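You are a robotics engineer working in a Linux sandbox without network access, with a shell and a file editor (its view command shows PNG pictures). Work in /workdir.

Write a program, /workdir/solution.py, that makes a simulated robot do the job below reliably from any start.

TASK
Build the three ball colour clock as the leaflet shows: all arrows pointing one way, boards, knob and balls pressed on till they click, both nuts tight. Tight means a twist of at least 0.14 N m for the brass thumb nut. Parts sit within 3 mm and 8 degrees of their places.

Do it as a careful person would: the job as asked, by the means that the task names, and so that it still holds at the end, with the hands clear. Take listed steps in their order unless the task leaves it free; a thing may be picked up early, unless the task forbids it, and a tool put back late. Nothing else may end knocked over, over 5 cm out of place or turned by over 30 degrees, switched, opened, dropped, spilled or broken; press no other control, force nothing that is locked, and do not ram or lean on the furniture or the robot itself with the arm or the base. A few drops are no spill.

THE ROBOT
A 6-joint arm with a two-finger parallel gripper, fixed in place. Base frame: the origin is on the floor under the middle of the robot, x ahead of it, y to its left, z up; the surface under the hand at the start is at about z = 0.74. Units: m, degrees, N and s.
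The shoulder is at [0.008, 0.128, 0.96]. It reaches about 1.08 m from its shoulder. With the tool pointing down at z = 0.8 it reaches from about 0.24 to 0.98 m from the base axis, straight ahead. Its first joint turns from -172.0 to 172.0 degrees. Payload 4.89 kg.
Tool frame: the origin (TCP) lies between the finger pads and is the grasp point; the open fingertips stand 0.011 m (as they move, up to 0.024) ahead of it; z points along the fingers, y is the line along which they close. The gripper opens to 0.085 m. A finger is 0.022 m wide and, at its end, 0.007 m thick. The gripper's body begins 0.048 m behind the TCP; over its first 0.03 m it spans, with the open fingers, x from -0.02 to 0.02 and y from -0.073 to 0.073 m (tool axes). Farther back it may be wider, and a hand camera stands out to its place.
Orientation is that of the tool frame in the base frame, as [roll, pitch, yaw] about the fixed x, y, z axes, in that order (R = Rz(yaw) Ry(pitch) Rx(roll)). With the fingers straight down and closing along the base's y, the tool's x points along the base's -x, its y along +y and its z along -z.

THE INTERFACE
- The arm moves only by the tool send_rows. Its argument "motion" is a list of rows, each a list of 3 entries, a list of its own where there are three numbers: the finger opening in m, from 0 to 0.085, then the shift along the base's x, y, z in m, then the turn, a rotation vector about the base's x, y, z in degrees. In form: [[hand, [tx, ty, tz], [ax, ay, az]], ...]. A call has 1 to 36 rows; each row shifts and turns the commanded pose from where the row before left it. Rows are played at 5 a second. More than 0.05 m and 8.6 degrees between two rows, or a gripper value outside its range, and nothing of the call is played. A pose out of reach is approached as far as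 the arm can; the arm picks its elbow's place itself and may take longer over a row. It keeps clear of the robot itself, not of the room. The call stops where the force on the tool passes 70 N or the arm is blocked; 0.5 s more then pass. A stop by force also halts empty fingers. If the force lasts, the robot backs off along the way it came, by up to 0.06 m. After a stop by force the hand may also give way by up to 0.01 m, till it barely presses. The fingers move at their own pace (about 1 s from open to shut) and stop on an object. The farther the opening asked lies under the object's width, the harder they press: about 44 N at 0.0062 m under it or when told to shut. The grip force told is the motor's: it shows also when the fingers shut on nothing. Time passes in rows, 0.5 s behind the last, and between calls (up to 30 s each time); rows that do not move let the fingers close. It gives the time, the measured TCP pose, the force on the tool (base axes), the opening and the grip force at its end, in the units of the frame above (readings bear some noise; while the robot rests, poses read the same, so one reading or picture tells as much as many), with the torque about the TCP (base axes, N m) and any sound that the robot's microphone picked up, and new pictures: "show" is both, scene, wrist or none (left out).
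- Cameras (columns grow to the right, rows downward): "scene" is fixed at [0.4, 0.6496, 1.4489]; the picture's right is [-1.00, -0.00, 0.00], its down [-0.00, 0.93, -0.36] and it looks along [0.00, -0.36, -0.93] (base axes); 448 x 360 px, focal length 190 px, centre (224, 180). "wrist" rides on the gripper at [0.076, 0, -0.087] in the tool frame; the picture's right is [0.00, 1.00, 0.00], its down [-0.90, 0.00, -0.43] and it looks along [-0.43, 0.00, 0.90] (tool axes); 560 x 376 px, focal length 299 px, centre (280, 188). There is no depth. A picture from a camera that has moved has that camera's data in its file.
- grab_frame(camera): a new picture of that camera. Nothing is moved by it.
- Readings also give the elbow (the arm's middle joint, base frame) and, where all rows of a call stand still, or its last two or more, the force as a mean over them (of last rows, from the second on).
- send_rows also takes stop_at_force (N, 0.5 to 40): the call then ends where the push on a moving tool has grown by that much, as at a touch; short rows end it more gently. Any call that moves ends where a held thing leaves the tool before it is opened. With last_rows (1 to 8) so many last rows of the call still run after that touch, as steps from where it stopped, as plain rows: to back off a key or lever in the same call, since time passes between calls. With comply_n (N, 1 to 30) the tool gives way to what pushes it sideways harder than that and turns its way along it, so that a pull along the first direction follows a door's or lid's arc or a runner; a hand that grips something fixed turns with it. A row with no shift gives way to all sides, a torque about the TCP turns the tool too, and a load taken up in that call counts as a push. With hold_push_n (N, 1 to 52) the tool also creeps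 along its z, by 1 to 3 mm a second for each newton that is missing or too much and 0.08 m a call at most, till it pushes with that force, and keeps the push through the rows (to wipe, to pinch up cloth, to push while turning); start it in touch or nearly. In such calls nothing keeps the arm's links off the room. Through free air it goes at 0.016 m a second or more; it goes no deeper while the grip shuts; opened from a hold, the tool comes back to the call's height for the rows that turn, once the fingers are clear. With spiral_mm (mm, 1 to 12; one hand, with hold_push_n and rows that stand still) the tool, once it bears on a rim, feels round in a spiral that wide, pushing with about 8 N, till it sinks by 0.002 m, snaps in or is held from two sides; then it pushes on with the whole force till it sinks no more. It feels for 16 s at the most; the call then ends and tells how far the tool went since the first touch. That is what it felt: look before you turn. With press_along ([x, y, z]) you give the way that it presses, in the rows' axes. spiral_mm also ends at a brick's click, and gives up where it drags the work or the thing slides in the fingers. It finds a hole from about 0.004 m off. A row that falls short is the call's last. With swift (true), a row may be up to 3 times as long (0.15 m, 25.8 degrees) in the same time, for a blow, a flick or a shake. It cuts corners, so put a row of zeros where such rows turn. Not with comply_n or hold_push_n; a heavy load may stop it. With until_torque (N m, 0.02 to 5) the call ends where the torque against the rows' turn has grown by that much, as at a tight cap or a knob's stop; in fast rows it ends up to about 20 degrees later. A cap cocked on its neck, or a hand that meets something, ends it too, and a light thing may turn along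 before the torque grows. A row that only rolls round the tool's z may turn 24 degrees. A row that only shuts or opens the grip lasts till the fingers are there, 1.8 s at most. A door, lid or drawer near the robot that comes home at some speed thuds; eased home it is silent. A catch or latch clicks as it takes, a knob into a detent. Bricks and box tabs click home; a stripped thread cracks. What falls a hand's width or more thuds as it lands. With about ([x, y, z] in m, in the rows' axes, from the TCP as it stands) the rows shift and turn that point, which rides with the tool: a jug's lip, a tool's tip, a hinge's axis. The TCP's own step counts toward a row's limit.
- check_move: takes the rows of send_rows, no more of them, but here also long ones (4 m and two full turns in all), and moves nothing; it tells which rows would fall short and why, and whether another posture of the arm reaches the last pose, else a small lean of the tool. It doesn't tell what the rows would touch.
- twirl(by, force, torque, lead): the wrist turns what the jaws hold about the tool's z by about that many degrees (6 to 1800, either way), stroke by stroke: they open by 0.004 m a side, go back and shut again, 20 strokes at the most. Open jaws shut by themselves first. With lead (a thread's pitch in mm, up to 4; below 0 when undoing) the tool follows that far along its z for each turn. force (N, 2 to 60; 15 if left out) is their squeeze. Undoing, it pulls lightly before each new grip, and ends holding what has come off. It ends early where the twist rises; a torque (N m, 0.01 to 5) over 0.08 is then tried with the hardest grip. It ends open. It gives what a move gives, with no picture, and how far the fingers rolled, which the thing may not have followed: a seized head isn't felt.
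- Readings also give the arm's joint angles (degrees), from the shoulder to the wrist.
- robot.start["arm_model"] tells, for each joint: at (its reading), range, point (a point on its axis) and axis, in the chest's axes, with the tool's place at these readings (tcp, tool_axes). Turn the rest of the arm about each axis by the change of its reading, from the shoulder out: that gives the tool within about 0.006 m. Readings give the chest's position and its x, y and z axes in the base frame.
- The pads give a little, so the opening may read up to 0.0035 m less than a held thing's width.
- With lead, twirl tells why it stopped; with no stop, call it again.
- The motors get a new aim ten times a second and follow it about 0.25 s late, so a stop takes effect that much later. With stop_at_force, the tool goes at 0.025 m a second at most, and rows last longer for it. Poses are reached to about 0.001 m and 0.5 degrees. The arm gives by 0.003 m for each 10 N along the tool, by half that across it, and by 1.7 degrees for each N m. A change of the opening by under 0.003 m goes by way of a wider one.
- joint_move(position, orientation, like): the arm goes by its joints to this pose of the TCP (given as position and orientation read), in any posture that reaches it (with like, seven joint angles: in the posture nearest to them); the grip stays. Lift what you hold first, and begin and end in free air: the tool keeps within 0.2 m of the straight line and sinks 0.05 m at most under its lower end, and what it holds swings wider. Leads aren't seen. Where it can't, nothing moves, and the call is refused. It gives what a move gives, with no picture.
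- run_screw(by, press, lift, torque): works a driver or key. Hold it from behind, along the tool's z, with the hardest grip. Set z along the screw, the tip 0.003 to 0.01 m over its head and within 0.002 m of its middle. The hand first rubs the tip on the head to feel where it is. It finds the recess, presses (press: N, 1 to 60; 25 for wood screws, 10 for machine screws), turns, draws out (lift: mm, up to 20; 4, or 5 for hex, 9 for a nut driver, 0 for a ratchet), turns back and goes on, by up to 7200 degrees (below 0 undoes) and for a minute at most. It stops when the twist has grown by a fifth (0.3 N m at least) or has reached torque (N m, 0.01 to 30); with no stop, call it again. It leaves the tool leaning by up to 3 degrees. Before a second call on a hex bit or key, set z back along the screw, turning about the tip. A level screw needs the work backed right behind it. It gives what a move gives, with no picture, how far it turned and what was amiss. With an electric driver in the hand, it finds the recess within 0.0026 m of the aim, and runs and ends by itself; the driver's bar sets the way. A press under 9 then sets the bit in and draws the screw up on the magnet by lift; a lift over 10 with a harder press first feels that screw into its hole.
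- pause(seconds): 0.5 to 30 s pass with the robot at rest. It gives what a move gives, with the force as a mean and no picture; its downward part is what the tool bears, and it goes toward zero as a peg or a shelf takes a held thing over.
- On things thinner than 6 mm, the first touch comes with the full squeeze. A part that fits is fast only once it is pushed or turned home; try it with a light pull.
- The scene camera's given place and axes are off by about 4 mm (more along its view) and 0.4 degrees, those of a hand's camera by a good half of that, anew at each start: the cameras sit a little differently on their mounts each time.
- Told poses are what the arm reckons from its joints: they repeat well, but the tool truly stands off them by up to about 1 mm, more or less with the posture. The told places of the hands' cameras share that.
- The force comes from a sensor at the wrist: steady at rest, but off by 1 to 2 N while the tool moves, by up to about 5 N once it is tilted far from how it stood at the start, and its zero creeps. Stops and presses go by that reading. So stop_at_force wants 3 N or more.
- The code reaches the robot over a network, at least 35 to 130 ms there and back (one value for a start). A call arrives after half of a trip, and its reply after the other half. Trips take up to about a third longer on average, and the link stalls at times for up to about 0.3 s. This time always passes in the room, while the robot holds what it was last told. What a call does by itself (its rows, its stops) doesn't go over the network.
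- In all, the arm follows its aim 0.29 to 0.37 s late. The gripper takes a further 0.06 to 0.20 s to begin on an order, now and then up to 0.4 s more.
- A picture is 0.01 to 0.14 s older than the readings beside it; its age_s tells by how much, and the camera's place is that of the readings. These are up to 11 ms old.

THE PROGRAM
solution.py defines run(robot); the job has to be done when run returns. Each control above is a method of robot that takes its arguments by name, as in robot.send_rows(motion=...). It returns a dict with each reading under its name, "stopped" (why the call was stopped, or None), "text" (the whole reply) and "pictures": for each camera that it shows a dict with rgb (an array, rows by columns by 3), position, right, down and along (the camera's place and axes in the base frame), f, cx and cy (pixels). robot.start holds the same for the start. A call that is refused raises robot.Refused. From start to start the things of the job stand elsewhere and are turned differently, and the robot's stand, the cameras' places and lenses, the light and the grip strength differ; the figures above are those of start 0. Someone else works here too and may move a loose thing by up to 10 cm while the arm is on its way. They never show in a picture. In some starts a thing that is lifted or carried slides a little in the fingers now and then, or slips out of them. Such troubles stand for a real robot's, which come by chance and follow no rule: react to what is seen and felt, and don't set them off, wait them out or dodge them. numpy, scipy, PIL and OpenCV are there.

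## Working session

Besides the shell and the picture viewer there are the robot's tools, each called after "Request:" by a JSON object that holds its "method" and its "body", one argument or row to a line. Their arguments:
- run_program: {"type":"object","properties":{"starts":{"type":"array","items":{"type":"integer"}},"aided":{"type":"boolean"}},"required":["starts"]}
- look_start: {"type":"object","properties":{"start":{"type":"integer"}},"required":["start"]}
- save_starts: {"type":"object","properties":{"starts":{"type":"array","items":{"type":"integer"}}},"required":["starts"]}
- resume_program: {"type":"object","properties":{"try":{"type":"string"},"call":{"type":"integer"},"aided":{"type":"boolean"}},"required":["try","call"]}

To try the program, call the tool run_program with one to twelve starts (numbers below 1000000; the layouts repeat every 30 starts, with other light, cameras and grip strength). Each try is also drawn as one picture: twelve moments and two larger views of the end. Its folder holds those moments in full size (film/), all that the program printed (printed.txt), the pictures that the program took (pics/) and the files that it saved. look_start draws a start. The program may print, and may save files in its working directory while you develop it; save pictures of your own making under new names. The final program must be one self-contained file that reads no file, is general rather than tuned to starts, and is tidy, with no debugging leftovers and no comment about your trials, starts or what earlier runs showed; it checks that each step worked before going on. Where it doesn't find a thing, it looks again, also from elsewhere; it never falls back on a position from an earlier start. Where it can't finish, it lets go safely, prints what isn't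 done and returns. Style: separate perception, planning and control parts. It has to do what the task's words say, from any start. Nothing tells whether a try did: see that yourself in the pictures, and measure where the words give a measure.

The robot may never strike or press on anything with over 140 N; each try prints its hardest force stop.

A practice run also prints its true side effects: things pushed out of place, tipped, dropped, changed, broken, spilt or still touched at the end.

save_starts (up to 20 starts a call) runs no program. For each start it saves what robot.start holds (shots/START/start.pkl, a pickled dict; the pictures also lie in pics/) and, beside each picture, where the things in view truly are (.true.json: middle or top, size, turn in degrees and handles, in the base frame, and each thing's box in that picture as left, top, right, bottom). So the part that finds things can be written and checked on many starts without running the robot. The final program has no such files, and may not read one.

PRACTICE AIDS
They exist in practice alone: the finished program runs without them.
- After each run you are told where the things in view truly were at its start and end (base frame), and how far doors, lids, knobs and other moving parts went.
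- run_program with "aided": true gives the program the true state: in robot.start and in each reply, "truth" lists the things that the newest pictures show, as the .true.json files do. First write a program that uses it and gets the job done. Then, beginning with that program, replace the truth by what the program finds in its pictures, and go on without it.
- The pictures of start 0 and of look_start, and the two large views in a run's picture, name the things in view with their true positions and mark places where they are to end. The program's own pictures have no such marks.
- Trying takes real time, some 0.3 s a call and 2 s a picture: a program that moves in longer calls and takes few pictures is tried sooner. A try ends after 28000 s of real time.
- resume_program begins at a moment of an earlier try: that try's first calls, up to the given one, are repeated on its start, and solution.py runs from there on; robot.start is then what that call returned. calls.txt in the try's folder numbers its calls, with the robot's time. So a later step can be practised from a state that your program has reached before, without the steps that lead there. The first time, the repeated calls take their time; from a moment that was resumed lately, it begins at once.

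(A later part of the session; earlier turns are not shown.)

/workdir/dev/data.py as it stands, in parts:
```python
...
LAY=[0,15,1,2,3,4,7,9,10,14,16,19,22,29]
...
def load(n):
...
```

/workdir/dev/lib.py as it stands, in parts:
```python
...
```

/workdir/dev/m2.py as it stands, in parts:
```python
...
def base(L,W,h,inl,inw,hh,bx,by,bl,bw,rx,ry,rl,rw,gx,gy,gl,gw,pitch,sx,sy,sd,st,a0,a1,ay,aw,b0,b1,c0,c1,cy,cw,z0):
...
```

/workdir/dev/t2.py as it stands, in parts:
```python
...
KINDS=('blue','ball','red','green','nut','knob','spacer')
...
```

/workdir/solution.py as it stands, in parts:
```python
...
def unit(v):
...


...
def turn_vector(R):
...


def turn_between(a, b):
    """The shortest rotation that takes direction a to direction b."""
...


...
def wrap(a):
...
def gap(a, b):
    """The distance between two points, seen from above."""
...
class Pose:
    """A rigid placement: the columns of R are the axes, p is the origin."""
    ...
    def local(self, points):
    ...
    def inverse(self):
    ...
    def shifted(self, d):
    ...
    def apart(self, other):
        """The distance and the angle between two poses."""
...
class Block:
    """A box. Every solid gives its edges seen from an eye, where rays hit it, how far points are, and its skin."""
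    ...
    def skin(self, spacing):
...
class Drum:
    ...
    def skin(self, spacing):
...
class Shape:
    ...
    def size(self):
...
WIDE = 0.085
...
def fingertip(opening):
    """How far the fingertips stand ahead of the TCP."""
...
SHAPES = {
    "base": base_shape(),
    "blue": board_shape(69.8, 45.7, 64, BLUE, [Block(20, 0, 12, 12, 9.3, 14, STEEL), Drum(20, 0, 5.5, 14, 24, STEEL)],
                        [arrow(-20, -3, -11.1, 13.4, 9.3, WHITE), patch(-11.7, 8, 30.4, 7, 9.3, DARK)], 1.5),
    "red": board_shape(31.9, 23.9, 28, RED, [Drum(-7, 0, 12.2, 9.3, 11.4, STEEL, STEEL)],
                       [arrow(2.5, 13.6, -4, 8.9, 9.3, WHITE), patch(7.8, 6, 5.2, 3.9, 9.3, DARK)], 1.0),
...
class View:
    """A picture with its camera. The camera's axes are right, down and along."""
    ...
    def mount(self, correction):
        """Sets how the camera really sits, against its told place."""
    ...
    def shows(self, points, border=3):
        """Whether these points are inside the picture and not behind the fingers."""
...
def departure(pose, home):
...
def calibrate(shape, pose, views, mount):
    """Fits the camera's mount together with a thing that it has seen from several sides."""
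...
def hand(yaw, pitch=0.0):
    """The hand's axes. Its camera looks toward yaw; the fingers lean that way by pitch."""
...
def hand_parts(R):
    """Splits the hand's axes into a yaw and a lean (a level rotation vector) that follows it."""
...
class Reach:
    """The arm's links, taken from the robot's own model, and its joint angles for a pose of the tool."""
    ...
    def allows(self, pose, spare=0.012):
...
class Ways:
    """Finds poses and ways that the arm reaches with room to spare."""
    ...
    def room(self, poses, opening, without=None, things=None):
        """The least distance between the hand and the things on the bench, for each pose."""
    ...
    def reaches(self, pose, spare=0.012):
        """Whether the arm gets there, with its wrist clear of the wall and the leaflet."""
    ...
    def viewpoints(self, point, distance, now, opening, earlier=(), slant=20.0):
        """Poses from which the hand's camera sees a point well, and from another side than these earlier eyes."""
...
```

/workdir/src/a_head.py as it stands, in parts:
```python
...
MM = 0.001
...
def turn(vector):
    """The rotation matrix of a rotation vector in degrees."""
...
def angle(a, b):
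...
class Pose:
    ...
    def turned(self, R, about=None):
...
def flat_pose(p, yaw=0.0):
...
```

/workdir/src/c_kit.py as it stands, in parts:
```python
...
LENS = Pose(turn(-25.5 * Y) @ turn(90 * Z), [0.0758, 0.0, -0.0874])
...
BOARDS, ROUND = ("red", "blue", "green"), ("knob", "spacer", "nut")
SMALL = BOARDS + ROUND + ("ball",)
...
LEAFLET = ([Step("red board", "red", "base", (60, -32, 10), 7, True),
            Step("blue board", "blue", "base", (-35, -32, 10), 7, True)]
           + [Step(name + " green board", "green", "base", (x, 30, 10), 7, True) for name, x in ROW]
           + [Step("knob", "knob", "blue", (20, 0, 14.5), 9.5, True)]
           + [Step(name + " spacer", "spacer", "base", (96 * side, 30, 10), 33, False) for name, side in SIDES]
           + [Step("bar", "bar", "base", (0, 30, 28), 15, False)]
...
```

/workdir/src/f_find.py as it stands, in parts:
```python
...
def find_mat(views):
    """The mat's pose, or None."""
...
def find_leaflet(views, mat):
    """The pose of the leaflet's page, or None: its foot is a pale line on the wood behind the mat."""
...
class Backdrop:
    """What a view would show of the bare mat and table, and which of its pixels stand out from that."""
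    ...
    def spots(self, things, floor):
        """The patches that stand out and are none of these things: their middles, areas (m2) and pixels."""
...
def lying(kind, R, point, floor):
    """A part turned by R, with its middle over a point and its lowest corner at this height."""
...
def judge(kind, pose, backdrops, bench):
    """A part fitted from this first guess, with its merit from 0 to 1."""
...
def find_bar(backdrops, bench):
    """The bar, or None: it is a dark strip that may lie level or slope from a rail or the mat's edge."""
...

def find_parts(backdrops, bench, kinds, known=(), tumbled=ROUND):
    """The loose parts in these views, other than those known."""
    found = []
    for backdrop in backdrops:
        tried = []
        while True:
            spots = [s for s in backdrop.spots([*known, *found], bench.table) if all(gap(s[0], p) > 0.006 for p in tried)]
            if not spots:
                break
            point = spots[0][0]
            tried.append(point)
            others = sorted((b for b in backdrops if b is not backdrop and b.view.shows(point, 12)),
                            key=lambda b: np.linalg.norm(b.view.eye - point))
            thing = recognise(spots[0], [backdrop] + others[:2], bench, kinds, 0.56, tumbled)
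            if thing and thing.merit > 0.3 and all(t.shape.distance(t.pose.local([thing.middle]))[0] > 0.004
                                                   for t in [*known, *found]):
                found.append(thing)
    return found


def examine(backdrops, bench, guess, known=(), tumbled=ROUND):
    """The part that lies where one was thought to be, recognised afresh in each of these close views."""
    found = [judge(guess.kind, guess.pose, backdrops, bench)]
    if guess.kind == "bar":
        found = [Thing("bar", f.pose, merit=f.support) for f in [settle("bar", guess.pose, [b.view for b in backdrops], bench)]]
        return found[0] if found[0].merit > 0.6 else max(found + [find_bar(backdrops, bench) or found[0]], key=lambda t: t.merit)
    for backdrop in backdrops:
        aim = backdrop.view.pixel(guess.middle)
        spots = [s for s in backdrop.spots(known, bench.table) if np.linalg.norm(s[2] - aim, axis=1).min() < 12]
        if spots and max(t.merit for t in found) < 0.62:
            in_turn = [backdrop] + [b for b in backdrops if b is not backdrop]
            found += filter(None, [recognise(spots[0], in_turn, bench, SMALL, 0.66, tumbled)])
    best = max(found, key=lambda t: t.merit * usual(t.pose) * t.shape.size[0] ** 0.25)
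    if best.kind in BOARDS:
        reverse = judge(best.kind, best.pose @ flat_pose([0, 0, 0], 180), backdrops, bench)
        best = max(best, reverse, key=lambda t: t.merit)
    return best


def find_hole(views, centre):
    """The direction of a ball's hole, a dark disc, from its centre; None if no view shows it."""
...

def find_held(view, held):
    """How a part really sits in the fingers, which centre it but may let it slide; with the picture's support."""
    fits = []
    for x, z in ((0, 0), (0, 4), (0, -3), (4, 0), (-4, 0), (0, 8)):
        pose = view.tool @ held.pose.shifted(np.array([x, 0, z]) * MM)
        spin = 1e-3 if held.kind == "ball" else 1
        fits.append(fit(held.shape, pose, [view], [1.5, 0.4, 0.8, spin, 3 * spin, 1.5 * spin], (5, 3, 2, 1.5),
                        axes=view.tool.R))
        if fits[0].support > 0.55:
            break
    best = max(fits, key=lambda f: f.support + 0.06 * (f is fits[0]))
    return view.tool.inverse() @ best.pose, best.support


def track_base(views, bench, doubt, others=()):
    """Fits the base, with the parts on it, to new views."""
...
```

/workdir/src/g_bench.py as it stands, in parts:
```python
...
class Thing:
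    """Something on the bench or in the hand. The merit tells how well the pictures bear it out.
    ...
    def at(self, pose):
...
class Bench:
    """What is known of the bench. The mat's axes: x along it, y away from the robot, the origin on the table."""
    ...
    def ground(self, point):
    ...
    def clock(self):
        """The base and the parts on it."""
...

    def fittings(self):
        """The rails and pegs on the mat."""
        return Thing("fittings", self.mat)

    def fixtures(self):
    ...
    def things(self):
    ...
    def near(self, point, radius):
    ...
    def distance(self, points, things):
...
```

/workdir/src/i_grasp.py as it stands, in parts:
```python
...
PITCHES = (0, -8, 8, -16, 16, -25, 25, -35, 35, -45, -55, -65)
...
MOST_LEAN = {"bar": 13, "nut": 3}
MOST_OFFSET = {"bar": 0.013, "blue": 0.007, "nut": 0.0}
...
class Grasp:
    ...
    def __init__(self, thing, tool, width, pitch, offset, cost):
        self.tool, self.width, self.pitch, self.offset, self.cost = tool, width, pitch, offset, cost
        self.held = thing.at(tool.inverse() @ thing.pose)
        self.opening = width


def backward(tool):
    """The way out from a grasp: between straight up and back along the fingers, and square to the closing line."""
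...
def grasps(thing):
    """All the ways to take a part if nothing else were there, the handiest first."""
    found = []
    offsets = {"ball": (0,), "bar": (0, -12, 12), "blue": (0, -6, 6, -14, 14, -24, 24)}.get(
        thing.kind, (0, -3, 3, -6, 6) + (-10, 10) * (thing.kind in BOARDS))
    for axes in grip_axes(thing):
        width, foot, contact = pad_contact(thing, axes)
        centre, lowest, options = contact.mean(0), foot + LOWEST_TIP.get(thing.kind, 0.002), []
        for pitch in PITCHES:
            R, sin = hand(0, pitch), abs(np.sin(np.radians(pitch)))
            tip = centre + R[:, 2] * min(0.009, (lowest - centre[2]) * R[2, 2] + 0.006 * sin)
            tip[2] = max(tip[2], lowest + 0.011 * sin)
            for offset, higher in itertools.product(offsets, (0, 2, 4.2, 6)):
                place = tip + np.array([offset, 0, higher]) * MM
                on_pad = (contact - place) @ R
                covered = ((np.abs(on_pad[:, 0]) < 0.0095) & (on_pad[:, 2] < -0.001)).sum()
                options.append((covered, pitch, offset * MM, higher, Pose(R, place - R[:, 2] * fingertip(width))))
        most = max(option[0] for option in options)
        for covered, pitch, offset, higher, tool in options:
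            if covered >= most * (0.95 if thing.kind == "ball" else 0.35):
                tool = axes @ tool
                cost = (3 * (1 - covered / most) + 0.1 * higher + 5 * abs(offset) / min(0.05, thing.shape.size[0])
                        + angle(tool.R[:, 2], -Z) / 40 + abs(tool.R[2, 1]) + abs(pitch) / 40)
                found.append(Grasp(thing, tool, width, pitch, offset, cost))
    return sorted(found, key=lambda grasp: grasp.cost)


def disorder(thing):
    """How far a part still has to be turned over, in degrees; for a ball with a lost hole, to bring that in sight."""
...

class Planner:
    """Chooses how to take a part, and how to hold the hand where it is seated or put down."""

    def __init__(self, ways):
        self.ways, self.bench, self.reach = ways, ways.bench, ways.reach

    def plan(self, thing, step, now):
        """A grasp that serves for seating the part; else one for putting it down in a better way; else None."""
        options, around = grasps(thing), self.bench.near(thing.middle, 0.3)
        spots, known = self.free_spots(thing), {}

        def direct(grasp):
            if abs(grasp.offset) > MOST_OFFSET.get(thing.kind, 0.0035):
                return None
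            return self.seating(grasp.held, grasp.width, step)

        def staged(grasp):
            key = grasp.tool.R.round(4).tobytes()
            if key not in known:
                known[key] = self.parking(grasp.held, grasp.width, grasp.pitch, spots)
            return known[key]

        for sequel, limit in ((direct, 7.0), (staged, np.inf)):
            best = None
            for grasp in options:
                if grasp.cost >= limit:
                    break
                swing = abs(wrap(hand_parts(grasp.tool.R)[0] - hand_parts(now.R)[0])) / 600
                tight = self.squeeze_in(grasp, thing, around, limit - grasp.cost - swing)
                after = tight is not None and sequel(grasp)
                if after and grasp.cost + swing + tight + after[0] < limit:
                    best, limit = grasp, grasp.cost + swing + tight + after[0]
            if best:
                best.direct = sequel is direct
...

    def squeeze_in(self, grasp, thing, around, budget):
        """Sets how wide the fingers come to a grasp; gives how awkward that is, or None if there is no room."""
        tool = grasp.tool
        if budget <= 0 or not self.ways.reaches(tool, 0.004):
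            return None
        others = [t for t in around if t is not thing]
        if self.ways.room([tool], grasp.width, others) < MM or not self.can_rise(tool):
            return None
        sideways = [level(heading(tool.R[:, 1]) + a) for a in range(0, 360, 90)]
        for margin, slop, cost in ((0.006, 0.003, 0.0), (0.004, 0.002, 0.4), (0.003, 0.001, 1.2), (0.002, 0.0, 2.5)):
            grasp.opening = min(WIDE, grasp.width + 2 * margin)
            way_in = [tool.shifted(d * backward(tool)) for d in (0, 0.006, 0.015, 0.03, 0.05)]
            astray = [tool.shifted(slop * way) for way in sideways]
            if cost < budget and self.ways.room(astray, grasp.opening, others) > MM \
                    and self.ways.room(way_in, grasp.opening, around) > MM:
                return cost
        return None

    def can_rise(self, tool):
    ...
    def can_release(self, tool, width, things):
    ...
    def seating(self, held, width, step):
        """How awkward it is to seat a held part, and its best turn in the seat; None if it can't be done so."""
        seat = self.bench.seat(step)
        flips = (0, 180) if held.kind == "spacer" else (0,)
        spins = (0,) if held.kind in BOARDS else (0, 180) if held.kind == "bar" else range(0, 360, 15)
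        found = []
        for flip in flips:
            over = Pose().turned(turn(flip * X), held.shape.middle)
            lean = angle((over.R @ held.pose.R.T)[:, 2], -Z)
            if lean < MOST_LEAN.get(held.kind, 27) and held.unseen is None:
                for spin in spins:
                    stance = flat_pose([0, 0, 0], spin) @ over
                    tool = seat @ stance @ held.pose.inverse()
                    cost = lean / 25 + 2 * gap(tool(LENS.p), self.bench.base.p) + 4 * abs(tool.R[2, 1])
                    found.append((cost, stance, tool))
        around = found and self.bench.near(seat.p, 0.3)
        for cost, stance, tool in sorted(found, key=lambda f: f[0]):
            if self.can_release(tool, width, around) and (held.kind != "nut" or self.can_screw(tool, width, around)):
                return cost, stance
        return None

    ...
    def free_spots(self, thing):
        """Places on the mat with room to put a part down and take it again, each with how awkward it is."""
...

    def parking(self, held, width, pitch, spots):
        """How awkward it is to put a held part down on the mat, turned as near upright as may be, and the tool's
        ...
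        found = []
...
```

```bash
cd /workdir && cat > src/k_arm.py <<'E'
# ======================================================================== control: the arm

class Trouble(Exception):
    """A step has not gone as planned; it may be tried again."""


class Arm:
    """Sends the robot's calls and keeps its last readings."""

    def __init__(self, robot):
        self.robot, self.reach = robot, Reach(robot.start)
        self.opening, self.mount, self.clicks = WIDE, Pose(), 0
        self.read(robot.start)

    def read(self, reply):
        self.pose = Pose(Rotation.from_euler("xyz", reply["orientation"], degrees=True).as_matrix(), reply["position"])
        self.width, self.torque = reply["gripper_width"], np.array(reply["ft_torque"])
        self.text, self.stopped = reply.get("text", ""), reply.get("stopped") or ""
        self.heard = " ".join(line for line in self.text.split("\n") if line.startswith("heard"))
        self.clicks += "snap" in self.heard or "click" in self.heard
        self.reply = reply  #D
        if self.heard or self.stopped and "as was asked" not in self.stopped: log("   !", self.heard, self.stopped[:90])  #D

    def row(self, shift=(0, 0, 0), spin=(0, 0, 0)):
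        return [float(self.opening), [float(s) for s in shift], [float(s) for s in spin]]

    def send(self, rows, **options):
        """Plays rows; tells whether all of them ran."""
        for i in range(0, len(rows), 36):
            self.read(self.robot.send_rows(motion=rows[i:i + 36], **options))
            if "left the tool" in self.stopped:
                raise Trouble("the part slipped out of the fingers")
            if self.stopped or "out of reach" in self.text:
                return False
        return True

    def follow(self, corners, step=0.04, **options):
        """Goes from corner to corner in straight lines, resting at each."""
        rows, here = [], self.pose
        for corner in corners:
            if max(np.divide(here.apart(corner), (0.0002, 0.15))) > 1:
                path = self.reach.path(here, corner, step, 7.5)
                rows += [self.row(b.p - a.p, turn_vector(b.R @ a.R.T)) for a, b in zip(path, path[1:])] + [self.row()]
                here = corner
        if not self.send(rows, **options):
            raise Trouble("the arm stopped on its way: %s" % (self.stopped or "out of reach"))

    def align(self, pose):
        """Creeps to a pose close by and corrects what is left."""
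        for _ in range(3):
            self.follow([pose], 0.003, stop_at_force=6)

    def push(self, depth, force, pace=0.001):
        """Goes straight down until it meets this force; tells whether it did."""
        count = max(1, int(np.ceil(depth / pace)))
        return not self.send([self.row(-Z * depth / count)] * count, stop_at_force=force)

    def rise(self, shift):
        """Moves clear by this shift, or by as much of it as the arm reaches."""
        share = next((s for s in (1, 0.7, 0.4) if self.reach.allows(self.pose.shifted(s * shift), 0.002)), 0.2)
        self.follow([self.pose.shifted(share * shift)], 0.012)

    def set_fingers(self, opening):
        self.opening = float(np.clip(opening, 0.0, WIDE))
        self.send([self.row()] * 2)

    def look(self):
        reply = self.robot.grab_frame(camera="wrist")
        self.truth = reply.get("truth", [])  #D
        return View(reply["pictures"]["wrist"], self.pose, self.width, self.mount)


E
cat > src/l_eyes.py <<'E'
# ======================================================================== control: looking

ROUNDS = (((-0.3, 0.13), (-0.3, -0.08), (0, -0.08), (0.3, -0.08), (0.3, 0.13)),
          ((0.42, 0.16), (0.42, -0.08), (0.15, -0.1), (0.15, 0.12), (-0.15, 0.12), (-0.15, -0.1), (-0.42, -0.08),
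           (-0.42, 0.16)))


class Eyes:
    """Takes the hand's camera to where it is needed, and keeps the bench up to date with what it shows."""

    def __init__(self, arm, ways):
        self.arm, self.ways, self.bench = arm, ways, ways.bench
        self.rounds = itertools.cycle(ROUNDS)
        self.checked = []

    def view(self, point, distance, slant, earlier=()):
        """A picture of a point, from another side than these earlier views."""
        arm = self.arm
        poses = self.ways.viewpoints(point, distance, arm.pose, arm.opening, [v.eye for v in earlier], slant)
        for pose in itertools.islice(poses, 10):
            route = self.ways.route(arm.pose, pose, arm.opening)
            if route:
                arm.follow(route)
                return arm.look()
        raise Trouble("there is no place to look from")

    def views(self, point, distance, slants):
        found = []
        for slant in slants:
            found.append(self.view(point, distance, slant, found))
        return found

    def tour(self):
        """Pictures of the whole bench; each tour takes them from other places than the last."""
        return [self.view(self.bench.mat([x, y, 0]), 0.36, 10) for x, y in next(self.rounds)]

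    def explore(self, scene):
        """Finds the leaflet and the base, calibrates the camera on the base, and finds the parts."""
        bench = self.bench
        views = [self.view(bench.mat([0, 0.1, 0]), 0.45, 20)]
        bench.leaflet = find_leaflet(views + [scene], bench.mat)
        self.find_base(views)
        close = self.views(bench.base([0, 0, 0.01]), 0.2, (5, 38, 38, 38, 38))
        found, self.arm.mount = calibrate(SHAPES["base"], bench.base, close, Pose())
        log("calib", found.pose.p * 1000, found.pose.yaw, found.pose.tilt, np.round(found.shares, 2), self.arm.mount.p * 1000)  #D
        if min(found.shares) < 0.25:
            raise Trouble("the pictures of the base don't agree")
        bench.base = found.pose
        views[0].mount(self.arm.mount)
        views += self.tour()
        bench.mat = find_mat(views) or bench.mat
        bench.leaflet = find_leaflet(views, bench.mat) or bench.leaflet
        self.take_stock(views, ROUND)

    def find_base(self, views):
        for again in range(3):
            found = find_base(self.tour() if again else views, self.bench.mat)
            if found:
                self.bench.base = found
                return
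        raise Trouble("the base isn't to be found")

    def take_stock(self, views, tumbled):
        """Replaces the list of loose parts by what these views show."""
        bench = self.bench
        backdrops = [Backdrop(view, bench) for view in views]
        bar = list(filter(None, [bench.missing("bar") and find_bar(backdrops, bench)]))
        bench.loose = bar + find_parts(backdrops, bench, bench.small_kinds(), bar, tumbled)
        log("stock", [(t.kind, round(t.merit, 2), round(t.pose.tilt)) for t in bench.loose])  #D

    def search(self, point, tumbled):
        """Looks round a place for parts that have come to lie there."""
        bench = self.bench
        backdrops = [Backdrop(view, bench) for view in self.views(point, 0.3, (5, 25))]
        bench.loose = [t for t in bench.loose if gap(t.middle, point) > 0.12 or is_there(backdrops, bench, t)]
        if bench.missing("bar") and not any(thing.kind == "bar" for thing in bench.loose):
            bench.loose += filter(None, [find_bar(backdrops, bench)])
        bench.loose += find_parts(backdrops, bench, bench.small_kinds(), bench.loose, tumbled, (point, 0.16))
        log("search", [(t.kind, round(t.merit, 2), round(t.pose.tilt)) for t in bench.loose])  #D

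    def inspect(self, guess, tumbled):
        """Looks closely at a part and its neighbours; gives it as it really lies, or None if it has gone."""
        bench, backdrops, found = self.bench, [], guess
        for slant in (40, 40, 40, 10) if guess.kind == "ball" else (15, 35, 35, 25):
            view = self.view(found.middle, 0.21 if guess.kind == "bar" else 0.175, slant, [b.view for b in backdrops])
            backdrops.append(Backdrop(view, bench))
            if len(backdrops) >= (3 if found.kind == "ball" else 2):
                found = examine(backdrops[-3:], bench, found, [t for t in bench.loose if t is not guess], tumbled)
                log("  inspect", guess.kind, "->", found.kind, round(found.merit, 2), "tilt", round(found.pose.tilt), against_truth(self.arm, found))  #D
                if not 0.2 < found.merit < 0.55:
                    break
        backdrops = backdrops[-3:]
        if found.kind == "ball":
            found = with_hole(found, guess, [b.view for b in backdrops])
        bench.loose = [t for t in bench.loose if t is not guess and (gap(t.middle, found.middle) > 0.08 or (
            gap(t.middle, found.middle) > 0.008 and is_there(backdrops, bench, t)))] + [found] * (found.merit > 0.36)
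        bench.loose += find_parts(backdrops, bench, bench.small_kinds(), bench.loose, tumbled, (found.middle, 0.08))
        self.checked.append(found)
        return found if found.merit > 0.36 else None

    def find(self, kind, tumbled):
        """A loose part of this kind, freshly seen from close by."""
        bench, self.checked = self.bench, []
        for tours in range(3):
            if tours:
                self.take_stock(self.tour(), tumbled if tours == 1 else SMALL)
            for _ in range(10):
                suspects = [t for t in bench.suspects(kind) if not any(t is seen for seen in self.checked)]
                if not suspects:
                    break
                found = self.inspect(suspects[0], tumbled)
                if found and found.kind == kind:
                    return found
                if not found and suspects[0].kind == kind:
                    self.search(suspects[0].middle, tumbled)
        raise Trouble("no %s is to be found" % kind)

    def track(self, views, others=()):
        """Brings the base's pose up to date; tells whether these views show it about where it was."""
        for doubt in (1.0, 6.0):
            found = track_base(views, self.bench, doubt, others)
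            log("  base", departure(found.pose, self.bench.base), round(found.support, 2), found.count)  #D
            if found.support > 0.4:
                self.bench.base = found.pose
                return True
        return False

    def regain_base(self):
        """Finds the base again after it may have been moved."""
        views = self.views(self.bench.base.p, 0.3, (5, 25))
        if not self.track(views):
            self.find_base(views)
            if not self.track(self.views(self.bench.base.p, 0.22, (5, 35))):
                raise Trouble("the base isn't to be found")

    def measure(self, step, pose):
        """Fits a part that should stand at this pose on the clock to two close views."""
        thing = Thing(step.kind, pose)
        views = self.views(thing.middle, 0.21 if step.kind == "bar" else 0.17, (25, 45))
        before = self.bench.base
        if not self.track(views, [thing]):
            raise Trouble("the base has moved")
        loose = 1e-3 if step.kind == "ball" else 3
        return fit(thing.shape, self.bench.base @ before.inverse() @ pose, views, [3, 3, 3, loose, loose, 4],
                   (6, 4, 2.5, 1.5), others=self.bench.clock())


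E
cat > src/m_hands.py <<'E'
# ======================================================================== control: handling parts

TOUCH = 5.0
PRESSES = (14, 22, 32)


class Hands:
    """Takes, carries, seats and tightens parts. held is the part in the fingers, in the tool's axes."""

    def __init__(self, arm, eyes, planner):
        self.arm, self.eyes, self.planner = arm, eyes, planner
        self.ways, self.bench = planner.ways, planner.bench
        self.held = self.grasp = None

    def part(self):
        """The held part, where it is now."""
        return self.held.at(self.arm.pose @ self.held.pose)

    def go(self, pose):
        arm = self.arm
        route = self.ways.route(arm.pose, pose, arm.width, self.held)
        if not route:
            raise Trouble("there is no way to get there")
        arm.follow(route, 0.04 if self.held is None else 0.03)

    def pick(self, thing, grasp):
        """Takes a part, after a last look at it, and lifts it clear."""
        arm, back = self.arm, backward(grasp.tool)
        arm.set_fingers(grasp.opening)
        self.go(grasp.tool.shifted(0.04 * back))
        last = fit(thing.shape, thing.pose, [arm.look()], [1.5, 1.5, 0.2, 0.2, 0.2, 1.5], (3, 2, 1.5))
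        log("  last look", departure(last.pose, thing.pose), round(last.support, 2), last.count)  #D
        if last.count > 25 and last.support < 0.3:
            raise Trouble("the part is no longer there")
        tool = last.pose @ grasp.held.pose.inverse() if last.count > 25 and last.support > 0.45 else grasp.tool
        arm.align(tool.shifted(0.03 * back))
        arm.follow([tool.shifted(0.008 * back)], 0.003, stop_at_force=6)
        arm.follow([tool], 0.0015, stop_at_force=6)
        arm.follow([tool], 0.0015, stop_at_force=6)
        short = arm.pose.local(tool.p) * [1, 0, 1]
        arm.set_fingers(0.0)
        self.grasp, self.held = grasp, grasp.held.at(grasp.held.pose.shifted(short))
        log("  gripped", round(arm.width * 1000, 1), round(grasp.width * 1000, 1), arm.reply["finger_force"], arm.reply["ft_force"], short * 1000)  #D
        if not -0.0065 < arm.width - grasp.width < 0.0025:
            self.release()
            raise Trouble("the fingers didn't close on the part")
        self.bench.loose.remove(thing)
        arm.follow([arm.pose.shifted(0.012 * Z)], 0.004)
        arm.rise(0.035 * back)
        self.check_hold()

    def check_hold(self):
        """Looks how the part sits in the fingers now; gives the view."""
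        view = self.arm.look()
        if self.arm.width < self.grasp.width - 0.008:
            raise Trouble("the part slipped out of the fingers")
        pose, support = find_held(view, self.held)
        log("  held", departure(pose, self.held.pose), round(support, 2), against_truth(self.arm, self.held.at(self.arm.pose @ pose)))  #D
        if support > 0.35:
            self.held = self.held.at(pose)
        return view

    def release(self):
        """Opens the fingers a little, draws them clear, and opens them wide."""
        arm = self.arm
        arm.set_fingers(max(arm.width, self.grasp.width) + 0.007)
        self.held = None
        self.withdraw()

    def withdraw(self):
        arm = self.arm
        arm.rise(0.045 * backward(arm.pose))
        if self.ways.room([arm.pose], WIDE) < 0.005:
            arm.rise(0.03 * Z)
        arm.set_fingers(WIDE)

    def park(self):
        """Puts the held part down on the mat, as near upright as may be."""
        arm, grasp = self.arm, self.grasp
        found = self.planner.parking(self.held, grasp.width, grasp.pitch, self.planner.free_spots(self.held))
        if not found:
            raise Trouble("there is no room to put the part down")
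        log("  park", self.bench.mat.local(found[1].p), hand_parts(found[1].R), "tilt", (found[1] @ self.held.pose).tilt)  #D
        self.go(found[1].shifted(0.015 * Z))
        self.check_hold()
        arm.follow([found[1].shifted(0.006 * Z)], 0.003, stop_at_force=TOUCH)
        arm.push(0.009, 3.5, 0.0007)
        self.bench.loose.append(self.part())
        self.release()

    def hover(self, step, stance, height):
        """The tool's pose with the held part this high over its seat."""
        return (self.bench.seat(step) @ stance).shifted(height * Z) @ self.held.pose.inverse()

    def height(self, step, stance):
        return self.arm.pose.p[2] - self.hover(step, stance, 0.0).p[2]

    def aim(self, step, stance):
        """Brings the held part just over its seat, by a look at both."""
        arm, bench = self.arm, self.bench
        self.go(self.hover(step, stance, step.entry + 0.012))
        view = self.check_hold()
        if not self.eyes.track([view], [self.part()]):
            raise Trouble("the base has moved")
        arm.align(self.hover(step, stance, step.entry + 0.004))
        log("  aimed", departure(arm.pose, self.hover(step, stance, step.entry + 0.004)))  #D

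    def enter(self, step, stance):
        """Lowers the held part till it bears; tells whether it has gone onto its host, not just on top of it."""
        arm, clicks = self.arm, self.arm.clicks
        for feel in (0, 0, 3, 5):
            self.aim(step, stance)
            arm.push(step.entry + 0.006, TOUCH)
            log("  touch", round(self.height(step, stance) * 1000, 1), "entry", step.entry * 1000, arm.reply["ft_force"], against_truth(arm, None))  #D
            if feel and arm.clicks == clicks and self.height(step, stance) > step.entry - 0.0018:
                arm.send([arm.row()] * 2, hold_push_n=8, spiral_mm=feel)
                log("  spiral", round(self.height(step, stance) * 1000, 1), arm.text[-300:])  #D
            if arm.clicks > clicks or self.height(step, stance) < step.entry - 0.0018:
                return True
            arm.rise(0.01 * Z)
            if step.kind == "ball" and feel:
                break
        return False

    def press(self, clicks):
        """Presses the held part on till it clicks; tells whether it did."""
        for force in PRESSES:
            if self.arm.clicks == clicks:
                self.arm.push(0.004 + force * 0.0005, force)
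                log("  press", force, self.arm.reply["ft_force"])  #D
        return self.arm.clicks > clicks

    def thumb(self, thing):
        """Presses on a part with the shut fingertips; tells whether it clicked."""
        arm, clicks = self.arm, self.arm.clicks
        top = thing.pose(thing.shape.middle + Z * thing.shape.size[2] / 2)
        arm.set_fingers(0.0)
        for yaw in (90, -90, 0, 180):
            over = Pose(hand(self.bench.base.yaw + yaw), top + (0.008 + fingertip(0.0)) * Z)
            if self.ways.reaches(over) and self.ways.room([over], 0.0) > 0.002:
                self.go(over)
                arm.push(0.025, TOUCH)
                self.press(clicks)
                arm.rise(0.04 * Z)
                break
        arm.set_fingers(WIDE)
        return arm.clicks > clicks

    def screw(self, step):
        """Starts the held nut on its thread, runs it down and tightens it; tells whether it is tight."""
        arm, seat = self.arm, self.bench.seat(step)
        axis = self.part().middle - arm.pose.p
        arm.send([arm.row(spin=-8 * Z)] * (NUT_TURN // 8), hold_push_n=4, about=[float(a) for a in axis])
        log("  started", (self.part().pose.p - seat.p) * 1000, arm.reply["ft_force"], arm.torque)  #D
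        top = arm.pose.p[2]
        arm.set_fingers(self.grasp.width + 0.007)
        self.held = None
        arm.follow([Pose(hand(hand_parts(arm.pose.R)[0] + NUT_TURN / 2), [*seat.p[:2], top])])
        arm.align(Pose(arm.pose.R, [*seat.p[:2], top]))
        for _ in range(4):
            arm.read(arm.robot.twirl(by=1000, force=15, torque=0.12, lead=1.0))
            log("  twirl", round((top - arm.pose.p[2]) * 1000, 1), arm.stopped[:60], arm.reply["joint angles"][-1], arm.text.split("\n")[-1][:150])  #D
            if arm.stopped or top - arm.pose.p[2] > 0.008:
                break
        return "twist" in arm.stopped and top - arm.pose.p[2] > 0.0035 and self.tighten()

    def tighten(self):
        """Turns the nut between the open fingers with the hardest grip, till the wrist feels enough twist."""
        arm, reached = self.arm, 0
        for torque in (0.2, 0.2, 0.185, 0.17, 0.17, 0.16):
            start = arm.pose
            arm.set_fingers(0.0)
            arm.send([arm.row(spin=-Z)] * 36, until_torque=torque)
            reached += "torque" in arm.stopped
            log("  tighten", torque, arm.stopped[:40], round(start.apart(arm.pose)[1], 1), arm.torque, arm.reply["finger_force"])  #D
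            arm.set_fingers(self.grasp.width + 0.007)
            if reached == 2:
                break
            arm.follow([start])
        return reached > 0


E
cat > src/n_job.py <<'E'
# ======================================================================== the job

class Job:
    """Follows the leaflet step by step, and checks each step before going on."""

    def __init__(self, arm, mat):
        self.arm, self.bench = arm, Bench(mat)
        ways = Ways(self.bench, arm.reach)
        self.eyes, self.planner = Eyes(arm, ways), Planner(ways)
        self.hands = Hands(arm, self.eyes, self.planner)
        self.tumbled = ROUND

    def take(self, step):
        """Gets a step's part into the hand, turning it over on the mat if need be; gives its turn in the seat."""
        hands = self.hands
        for _ in range(7):
            thing = self.eyes.find(step.kind, self.tumbled)
            grasp = self.planner.plan(thing, step, self.arm.pose)
            if grasp is None:
                thing.merit = 0.0
                raise Trouble("there is no way to take the part")
            log("  grasp", "direct" if grasp.direct else "staged", "pitch", grasp.pitch, "off", grasp.offset, "cost", round(grasp.cost, 2), "margin", round((grasp.opening - grasp.width) * 500, 1), "at", self.bench.mat.local(thing.middle))  #D
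            hands.pick(thing, grasp)
            seating = grasp.direct and self.planner.seating(hands.held, grasp.width, step)
            if seating:
                return seating[1]
            hands.park()
        raise Trouble("the part doesn't come upright")

    def fit(self, step):
        """Puts one part on; raises Trouble unless it is seen to sit there."""
        hands, bench = self.hands, self.bench
        stance = self.take(step)
        clicks = self.arm.clicks
        if not hands.enter(step, stance):
            if step.kind == "ball":
                hands.held.unseen = DIRECTIONS[DIRECTIONS[:, 2] < -0.2]
            raise Trouble("the part doesn't go on")
        if step.kind == "nut":
            fast = hands.screw(step)
        else:
            fast = not step.clicks or hands.press(clicks)
        hands.release()
        if not fast and step.clicks:
            fast = hands.thumb(Thing(step.kind, bench.seat(step)))
        found = self.eyes.measure(step, bench.seat(step) @ stance)
        log("  measured", departure(found.pose, bench.seat(step) @ stance), round(found.support, 2), "fast", fast, against_truth(self.arm, Thing(step.kind, found.pose)))  #D
        bench.fitted.append(Thing(step.kind, bench.base.inverse() @ (found.pose if found.support > 0.4 else bench.seat(step))))

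    def recover(self):
        """Gets the hand empty and clear, and looks for a part that it has lost."""
        arm, hands = self.arm, self.hands
        if hands.held is not None and arm.width > hands.grasp.width - 0.008 and "left the tool" not in arm.stopped:
            arm.rise(0.015 * Z)
            hands.park()
        elif hands.held is not None:
            lost = hands.part().middle
            hands.release()
            self.tumbled = SMALL
            self.eyes.search(np.array([*lost[:2], self.bench.ground(lost)]), self.tumbled)
        elif arm.opening < WIDE:
            hands.withdraw()

    def build(self, scene):
        """Gives the steps that are not done."""
        self.eyes.explore(scene)
        for index, step in enumerate(LEAFLET):
            for attempt in range(6):
                log(step.name, "t =", self.arm.reply["time"], "call", self.arm.robot.calls)  #D
                try:
                    if attempt:
                        self.recover()
                    self.fit(step)
                    break
                except Trouble as trouble:
                    print("%s: %s" % (step.name, trouble))
            else:
                return LEAFLET[index:]
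        return []


def run(robot):
    arm = Arm(robot)
    scene = View(robot.start["pictures"]["scene"])
    job = Job(arm, find_mat([scene]))
    try:
        left = job.build(scene)
        print("Not done: " + ", ".join(step.name for step in left) if left else "The clock is built.")
        job.recover()
        arm.rise(0.08 * Z)
    except Trouble as trouble:
        print("Not done: %s" % trouble)
E
python3 - <<'E'
def edit(f,pairs):
    s=open(f).read()
    for a,b in pairs:
        assert a in s,(f,a)
        s=s.replace(a,b)
    open(f,'w').write(s)
edit('/workdir/src/g_bench.py',[('''    def fittings(self):''','''    def missing(self, kind):
        """How many parts of a kind are still to go on."""
        return sum(step.kind == kind for step in LEAFLET[len(self.fitted):])

    def small_kinds(self):
        return [kind for kind in SMALL if self.missing(kind)]

    def suspects(self, kind):
        """The loose things that may be of this kind: those taken for it, then those of which there are too many."""
        kinds = [thing.kind for thing in self.loose]
        spare = [t for t in self.loose if t.kind != kind and kinds.count(t.kind) > self.missing(t.kind)]
        own = [t for t in self.loose if t.kind == kind]
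        return sorted(own, key=lambda t: -t.merit) + sorted(spare, key=lambda t: t.merit)

    def fittings(self):''')])
edit('/workdir/src/f_find.py',[
("known=(), tumbled=ROUND):\n    \"\"\"The loose parts in these views, other than those known.\"\"\"","known=(), tumbled=ROUND, region=(0 * Z, np.inf)):\n    \"\"\"The loose parts in these views, other than those known; the region is a middle and a radius.\"\"\""),
("            spots = [s for s in backdrop.spots([*known, *found], bench.table) if all(gap(s[0], p) > 0.006 for p in tried)]\n",
 "            spots = [spot for spot in backdrop.spots([*known, *found], bench.table)\n                     if gap(spot[0], region[0]) < region[1] and all(gap(spot[0], p) > 0.006 for p in tried)]\n"),
('''        best = max(best, reverse, key=lambda t: t.merit)
    return best
''','''        best, worse = sorted((best, reverse), key=lambda t: -t.merit)
        best.merit = min(best.merit, 0.42 + 2 * (best.merit - worse.merit))
    return best


def is_there(backdrops, bench, thing):
    """Whether a part is still where it was, as far as these views can tell."""
    seeing = [b for b in backdrops if b.view.shows(thing.middle, 15)]
    return not seeing or judge(thing.kind, thing.pose, seeing, bench).merit > 0.28
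'''),
('''def find_held(view, held):''','''DIRECTIONS = unit(Block(0, 0, 30, 30, -15, 15).skin(0.003))


def with_hole(ball, before, views):
    """A ball turned as its hole lies, by these views and by what was known of it before."""
    R, unseen = (before.pose.R, before.unseen) if before.kind == "ball" else (np.eye(3), None)
    hole = find_hole(views, ball.pose.p)
    toward = np.array([unit(view.eye - ball.pose.p) for view in views])
    if hole is not None:
        R, unseen = turn_between(-Z, hole), None
    elif unseen is not None:
        unseen = unseen[(unseen @ R.T @ toward.T).max(1) < np.cos(np.radians(55))]
        if not len(unseen):
            R, unseen = np.eye(3), None
    elif (toward @ -R[:, 2]).max() > np.cos(np.radians(45)):
        R = np.eye(3)
    return Thing("ball", Pose(R, ball.pose.p), merit=ball.merit, unseen=unseen)


def find_held(view, held):'''),
])
E
cat > dev/dbg.py <<'E'


import pickle, time
np.set_printoptions(precision=2, suppress=True, linewidth=200)
NAMES={'clock':'base','black':'bar','cream':'spacer','blue':'blue','red':'red','green':'green','orange':'knob','brass':'nut','white':'ball'}
def log(*a):
    print(*[round(float(x),2) if isinstance(x,(float,np.floating)) else x for x in a], file=LOG, flush=True)
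def against_truth(arm, thing):
    if thing is None: return ''
    c=[t for t in arm.truth if NAMES.get(t['name'].split()[0])==thing.kind]
    if not c: return ''
    t=min(c,key=lambda t:np.linalg.norm(thing.middle-t['centre']))
    return 'T: %s yaw %.0f tilt %s'%(np.round((thing.middle-t['centre'])*1000,1), wrap(thing.pose.yaw-t['yaw']) if thing.kind in BOARDS+('bar',) else 0, t['tilt'])
class Rec:
    def __init__(s,robot): s.r=robot; s.start=robot.start; s.Refused=robot.Refused; s.log=[s.strip(robot.start)]; s.calls=0
    def strip(s,o):
        o=dict(o); o['pictures']={k:{a:b for a,b in v.items() if a!='rgb'} for k,v in (o.get('pictures') or {}).items()}; return o
    def __getattr__(s,name):
        def call(**k):
            o=getattr(s.r,name)(**k); s.calls+=1; s.log.append((name,k,s.strip(o))); return o
        return call
_run=run
def run(robot):
    global LOG, print
    LOG=open('log.txt','w'); rec=Rec(robot); t0=time.process_time(); import builtins
    def print(*a,**k):
        builtins.print(*a,**k)
        if 'file' not in k: builtins.print('>>>',*a,file=LOG)
    try: _run(rec)
    except Exception:
        import traceback; print(traceback.format_exc()[-900:])
    finally:
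        pickle.dump(rec.log,open('log.pkl','wb')); print('cpu',round(time.process_time()-t0),'calls',rec.calls); LOG.close()
E
cat > mk.sh <<'E'
#!/bin/sh
# sh mk.sh dbg -> development build with logs; sh mk.sh final -> clean build
if [ "$1" = final ]; then cat src/[a-y]_*.py | grep -v '#D$' > solution.py; else cat src/[a-y]_*.py dev/$1.py > solution.py; fi
python3 -m py_compile solution.py
E
cat > dev/t6.py <<'E'
from t2 import *
def one(n):
    d=load(n); start=pickle.load(open(f'/workdir/shots/{n}/start.pkl','rb')); reach=Reach(start); b=d.bench
    B=[Backdrop(v,b) for v in d.survey]; bar=find_bar(B,b); K=[bar] if bar else []; b.loose=K+find_parts(B,b,KINDS,K)
    P=Planner(Ways(b,reach)); out=[]; now=Pose(hand(45),[0.4,0.4,0.9])
    for step in LEAFLET:
        c=[t for t in b.suspects(step.kind) if t.kind==step.kind]
        if c:
            t=c[0]; t0=time.time(); g=P.plan(t,step,now); dt=time.time()-t0
            if g is None: out.append(f'{step.kind} NONE {b.mat.local(t.middle)[:2]} tilt {t.pose.tilt:.0f} {dt:.0f}s')
            elif not g.direct or g.cost>1 or dt>3 or g.opening-g.width<0.007: out.append(f'{step.kind} {"" if g.direct else "STAGE"} tilt {t.pose.tilt:.0f} p{g.pitch} o{g.offset*1000:.0f} c{g.cost:.1f} m{(g.opening-g.width)*500:.0f} {dt:.0f}s')
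            b.loose.remove(t)
        b.fitted.append(Thing(step.kind,b.base.inverse()@b.seat(step)))
    return f'{n} {out}'
if __name__=='__main__':
    with mp.Pool(2) as p:
        for r in p.imap(one,[int(a) for a in sys.argv[1:]] or LAY): print(r,flush=True)
E
echo "def log(*a): pass
def against_truth(*a): return ''" >> dev/lib.py
export OMP_NUM_THREADS=1 OPENBLAS_NUM_THREADS=1; cd dev; time python3 t6.py
```

```text
0 ['red  tilt 0 p-25 o0 c3.3 m6 1s', 'nut  tilt 18 p0 o0 c1.2 m6 0s']
15 ['green  tilt 0 p8 o0 c1.1 m6 0s', 'green  tilt 0 p25 o-3 c3.4 m6 0s']
1 ['red  tilt 23 p0 o0 c1.1 m6 0s', 'green  tilt 27 p25 o-3 c3.7 m4 1s', 'green  tilt 0 p-25 o3 c3.4 m6 1s']
2 ['nut  tilt 18 p0 o0 c1.3 m6 1s']
3 ['knob  tilt 0 p-16 o-3 c3.8 m6 3s']
4 ['green  tilt 7 p0 o0 c1.2 m6 0s', 'knob STAGE tilt 0 p35 o3 c3.8 m6 3s']
7 ['red  tilt 18 p0 o3 c1.1 m6 0s', 'green  tilt 0 p-16 o0 c2.0 m6 0s', 'green  tilt 0 p-25 o0 c2.9 m6 0s', 'bar NONE [-0.205 -0.064] tilt 0 0s']
9 ['blue  tilt 9 p-8 o6 c1.5 m6 0s', 'green  tilt 0 p-16 o3 c2.8 m6 0s', 'nut STAGE tilt 90 p0 o0 c0.0 m6 12s']
10 ['spacer STAGE tilt 88 p0 o0 c0.0 m6 4s', 'bar  tilt 17 p-8 o12 c3.1 m6 0s']
14 ['knob  tilt 6 p8 o0 c1.2 m3 0s', 'nut  tilt 47 p0 o0 c3.6 m6 2s']
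16 ['green  tilt 0 p-16 o0 c2.2 m6 1s']
19 ['green  tilt 0 p-25 o0 c3.0 m2 1s', 'bar NONE [-0.176 -0.167] tilt 0 0s', 'nut  tilt 17 p0 o0 c1.4 m6 0s']
22 ['red STAGE tilt 0 p0 o10 c2.1 m3 1s', 'bar  tilt 16 p0 o0 c2.3 m6 0s', 'nut STAGE tilt 90 p0 o0 c1.8 m6 4s']
29 ['spacer STAGE tilt 90 p0 o0 c0.0 m6 6s', 'bar NONE [-0.147 -0.145] tilt 5 0s']
real	2m16.449s
user	4m15.918s
sys	0m1.703s
```

```bash
cd /workdir && python3 - <<'E'
def edit(f,pairs):
    s=open(f).read()
    for a,b in pairs:
        assert a in s,(f,a)
        s=s.replace(a,b)
    open(f,'w').write(s)
s=open('src/i_grasp.py').read()
a=s.index('    def parking(self')
s=s[:a]+'''    def parking(self, held, width, pitch, spots, budget=np.inf):
        """How awkward it is to put a held part down on the mat, turned as near upright as may be, and the tool's
        pose there; None if there is no room."""
        found, away = [], self.bench.mat.R[:, 1]
        for leaning in PITCHES:
            pose = Pose(hand(0, leaning))
            if held.kind != "ball" and (leaning - pitch) % 90:
                continue
            if self.ways.height(pose, width) < (pose @ held.pose)(held.shape.skin)[:, 2].min() - self.bench.table + MM:
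                continue
            left = disorder(held.at(pose @ held.pose))
            for yaw in range(0, 360, 30):
                R = hand(self.bench.mat.yaw + yaw, leaning)
                foot_toward_robot = (1 + R @ held.pose.R[:, 2] @ away) / 2 * (left > 20 and held.unseen is None)
                found += [(left / 12 + abs(leaning) / 50 + foot_toward_robot + cost, R, point) for cost, point in spots]
        for cost, R, point in sorted(found, key=lambda f: f[0]):
            if cost >= budget:
                break
            part = lying(held.kind, R @ held.pose.R, point, point[2])
            tool = Pose(R, part.p - R @ held.pose.p)
            if self.ways.reaches(tool, 0.03):
                around = self.bench.near(point, 0.3)
                beside = [t for t in around if t.kind != "mat"] + [self.bench.fittings()]
                if self.bench.distance(part(held.shape.skin), beside).min() > 0.004 \\
                        and self.can_release(tool, width, around):
                    return cost, tool
        return None


'''
a=s.index('    def plan(self'); b=s.index('    def squeeze_in')
s=s[:a]+'''    def plan(self, thing, step, now):
        """A grasp that serves for seating the part; else one for putting it down in a better way; else None."""
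        options, around, spots = grasps(thing), self.bench.near(thing.middle, 0.3), self.free_spots(thing)
        for direct, limit in ((True, 6.0), (False, 30.0)):
            best = None
            for grasp in itertools.takewhile(lambda g: g.cost < limit, options):
                if direct and (abs(grasp.offset) > MOST_OFFSET.get(thing.kind, 0.0035) or not upright_in(grasp.held)):
                    continue
                cost = grasp.cost + abs(wrap(hand_parts(grasp.tool.R)[0] - hand_parts(now.R)[0])) / 600
                cost += self.squeeze_in(grasp, thing, around, limit - cost)
                if cost < limit:
                    after = (self.seating(grasp.held, grasp.width, step) if direct
                             else self.parking(grasp.held, grasp.width, grasp.pitch, spots, limit - cost))
                    if after and cost + after[0] < limit:
                        best, limit, grasp.direct = grasp, cost + after[0], direct
            if best:
                return best
        return None

'''+s[b:]
open('src/i_grasp.py','w').write(s)
edit('src/i_grasp.py',[
('''or None if there is no room."""
        tool = grasp.tool
        if budget <= 0 or not self.ways.reaches(tool, 0.004):
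            return None''','''inf if there is no room."""
        tool = grasp.tool
        if budget <= 0 or not self.ways.reaches(tool, 0.004):
            return np.inf'''),
('''not self.can_rise(tool):
            return None''','''not self.can_rise(tool):
            return np.inf'''),
('''                return cost
        return None
''','''                return cost
        return np.inf
'''),
("        self.opening = width\n","        self.opening, self.direct = width, False\n"),
("(0, -3, 3, -6, 6) + (-10, 10) * (thing.kind in BOARDS))","(0, -3, 3, -6, 6, -9, 9))"),
('''        flips = (0, 180) if held.kind == "spacer" else (0,)
''',''),
('''        found = []
        for flip in flips:
            over = Pose().turned(turn(flip * X), held.shape.middle)
            lean = angle((over.R @ held.pose.R.T)[:, 2], -Z)
            if lean < MOST_LEAN.get(held.kind, 27) and held.unseen is None:
                for spin in spins:
                    stance = flat_pose([0, 0, 0], spin) @ over
                    tool = seat @ stance @ held.pose.inverse()
                    cost = lean / 25 + 2 * gap(tool(LENS.p), self.bench.base.p) + 4 * abs(tool.R[2, 1])
                    found.append((cost, stance, tool))
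        around = found and self.bench.near(seat.p, 0.3)
''','''        if not upright_in(held):
            return None
        over, found = Pose().turned(turn(180 * X * (held.pose.R[2, 2] > 0)), held.shape.middle), []
        for spin in spins:
            stance = flat_pose([0, 0, 0], spin) @ over
            tool = seat @ stance @ held.pose.inverse()
            cost = angle(tool.R[:, 2], -Z) / 25 + 2 * gap(tool(LENS.p), self.bench.base.p) + 4 * abs(tool.R[2, 1])
            found.append((cost, stance, tool))
        around = self.bench.near(seat.p, 0.3)
'''),
('''class Planner:''','''def upright_in(held):
    """Whether a held part can be brought upright with the fingers leaning no more than its seat allows."""
    lean = angle(held.pose.R[:, 2], -Z)
    lean = min(lean, 180 - lean) if held.kind == "spacer" else lean
    return lean < MOST_LEAN.get(held.kind, 27) and held.unseen is None


class Planner:'''),
])
E
cat > dev/t7.py <<'E'
from t2 import *
for n in (7,19,29):
    d=load(n); start=pickle.load(open(f'/workdir/shots/{n}/start.pkl','rb')); reach=Reach(start); b=d.bench
    B=[Backdrop(v,b) for v in d.survey]; t=find_bar(B,b); b.loose=[t]; P=Planner(Ways(b,reach))
    print(n,b.mat.local(t.middle)*1000,t.pose.yaw-b.mat.yaw,t.pose.tilt,[x for k,x in d.parts if k=='bar'], b.mat.local(t.pose(t.shape.skin))[:,2].min())
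    G=grasps(t)
    for g in G[:40:3]: print(g.pitch,g.offset,round(g.cost,2),round(g.width,4),P.ways.reaches(g.tool,.004),round(P.ways.room([g.tool],g.width,b.fixtures())*1000,1),P.squeeze_in(g,t,b.things(),9),P.seating(g.held,g.width,LEAFLET[8]) is not None)
E
export OMP_NUM_THREADS=1 OPENBLAS_NUM_THREADS=1; cd dev; python3 t7.py;  python3 t6.py 9 10 22 29
```

```text
7 [-204.955  -63.62    14.563] 107.21814708832453 0.34254937025570664 [{'name': 'black ball bar', 'centre': [0.16, 0.673, 0.755], 'size': [0.216, 0.038, 0.014], 'yaw': -118.0, 'tilt': 0, 'foot_top_z': [0.748, 0.762]}] 0.007181435075363103
0 0.0 0.01 0.038 True -3.6 inf True
0 0.0 0.21 0.038 True -1.6 inf True
8 0.0 0.48 0.038 False -3.6 inf True
0 0.012 1.21 0.038 True -3.6 inf True
-16 0.0 1.38 0.038 True -3.6 inf False
-16 0.0 1.39 0.038 True -3.6 inf False
0 -0.012 1.41 0.038 True -1.6 inf True
8 0.0 1.43 0.038 True -1.6 inf True
0 0.0 1.59 0.038 True 0.6 inf True
-8 0.012 1.67 0.038 True -3.5 inf True
8 -0.012 1.68 0.038 False -3.6 inf True
-8 0.012 1.68 0.038 True -3.6 inf True
25 0.0 2.49 0.038 False -3.6 inf False
16 0.0 2.51 0.038 True -1.6 inf False
19 [-175.504 -166.559    8.545] 2.3762621962662607 0.26276082728215555 [{'name': 'black ball bar', 'centre': [0.248, 0.438, 0.747], 'size': [0.216, 0.038, 0.014], 'yaw': 137.0, 'tilt': 0, 'foot_top_z': [0.74, 0.754]}] 0.0014358487074276965
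0 0.0 0.01 0.038 True -1.5 inf True
0 0.0 0.44 0.038 True -0.4 inf True
8 0.0 0.48 0.038 True -1.5 inf True
0 0.012 1.21 0.038 True -1.5 inf True
-16 0.0 1.39 0.038 True -1.5 inf False
-16 0.0 1.39 0.038 True -1.5 inf False
8 0.0 1.43 0.038 True -0.4 inf True
0 0.0 1.58 0.038 True -0.1 inf True
0 -0.012 1.64 0.038 True 0.1 inf True
-8 0.012 1.68 0.038 True -1.5 inf True
8 -0.012 1.68 0.038 True -1.5 inf True
-8 0.012 1.68 0.038 True -1.5 inf True
25 0.0 2.48 0.038 True -1.5 inf False
16 0.0 2.51 0.038 True 0.1 inf False
29 [-146.697 -144.637   12.321] 172.34953051960701 4.595204416474505 [{'name': 'black ball bar', 'centre': [0.108, 0.538, 0.754], 'size': [0.216, 0.038, 0.014], 'yaw': -52.0, 'tilt': 13, 'foot_top_z': [0.74, 0.768]}] 0.002343932952137823
0 0.0 0.19 0.038 True -4.0 inf True
0 0.0 0.39 0.038 True -2.3 inf True
-8 0.0 0.6 0.038 True -3.7 inf True
0 0.012 1.39 0.038 True -3.9 inf True
16 0.0 1.46 0.038 True -4.0 inf False
16 0.0 1.5 0.038 True -3.7 inf False
-8 0.0 1.55 0.038 True -2.3 inf True
0 0.012 1.59 0.038 True -2.5 inf True
8 -0.012 1.76 0.038 True -3.8 inf True
-8 0.012 1.76 0.038 True -3.8 inf True
-8 -0.012 1.8 0.038 True -3.9 inf True
8 0.012 1.8 0.038 True -3.9 inf True
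16 0.0 2.58 0.038 True -2.0 inf False
25 0.0 2.58 0.038 True -3.8 inf False
9 ['blue  tilt 9 p-8 o6 c1.5 m6 0s', 'green  tilt 0 p-16 o3 c2.8 m6 0s', 'nut STAGE tilt 90 p0 o0 c0.0 m6 9s']
10 ['spacer STAGE tilt 88 p0 o0 c0.0 m6 3s', 'bar  tilt 17 p-8 o12 c3.1 m6 0s']
22 ['red STAGE tilt 0 p0 o9 c1.8 m3 1s', 'bar  tilt 16 p0 o0 c2.3 m6 0s', 'nut STAGE tilt 90 p0 o0 c1.8 m6 2s']
29 ['spacer STAGE tilt 90 p0 o0 c0.0 m6 4s', 'bar NONE [-0.147 -0.145] tilt 5 0s']
```

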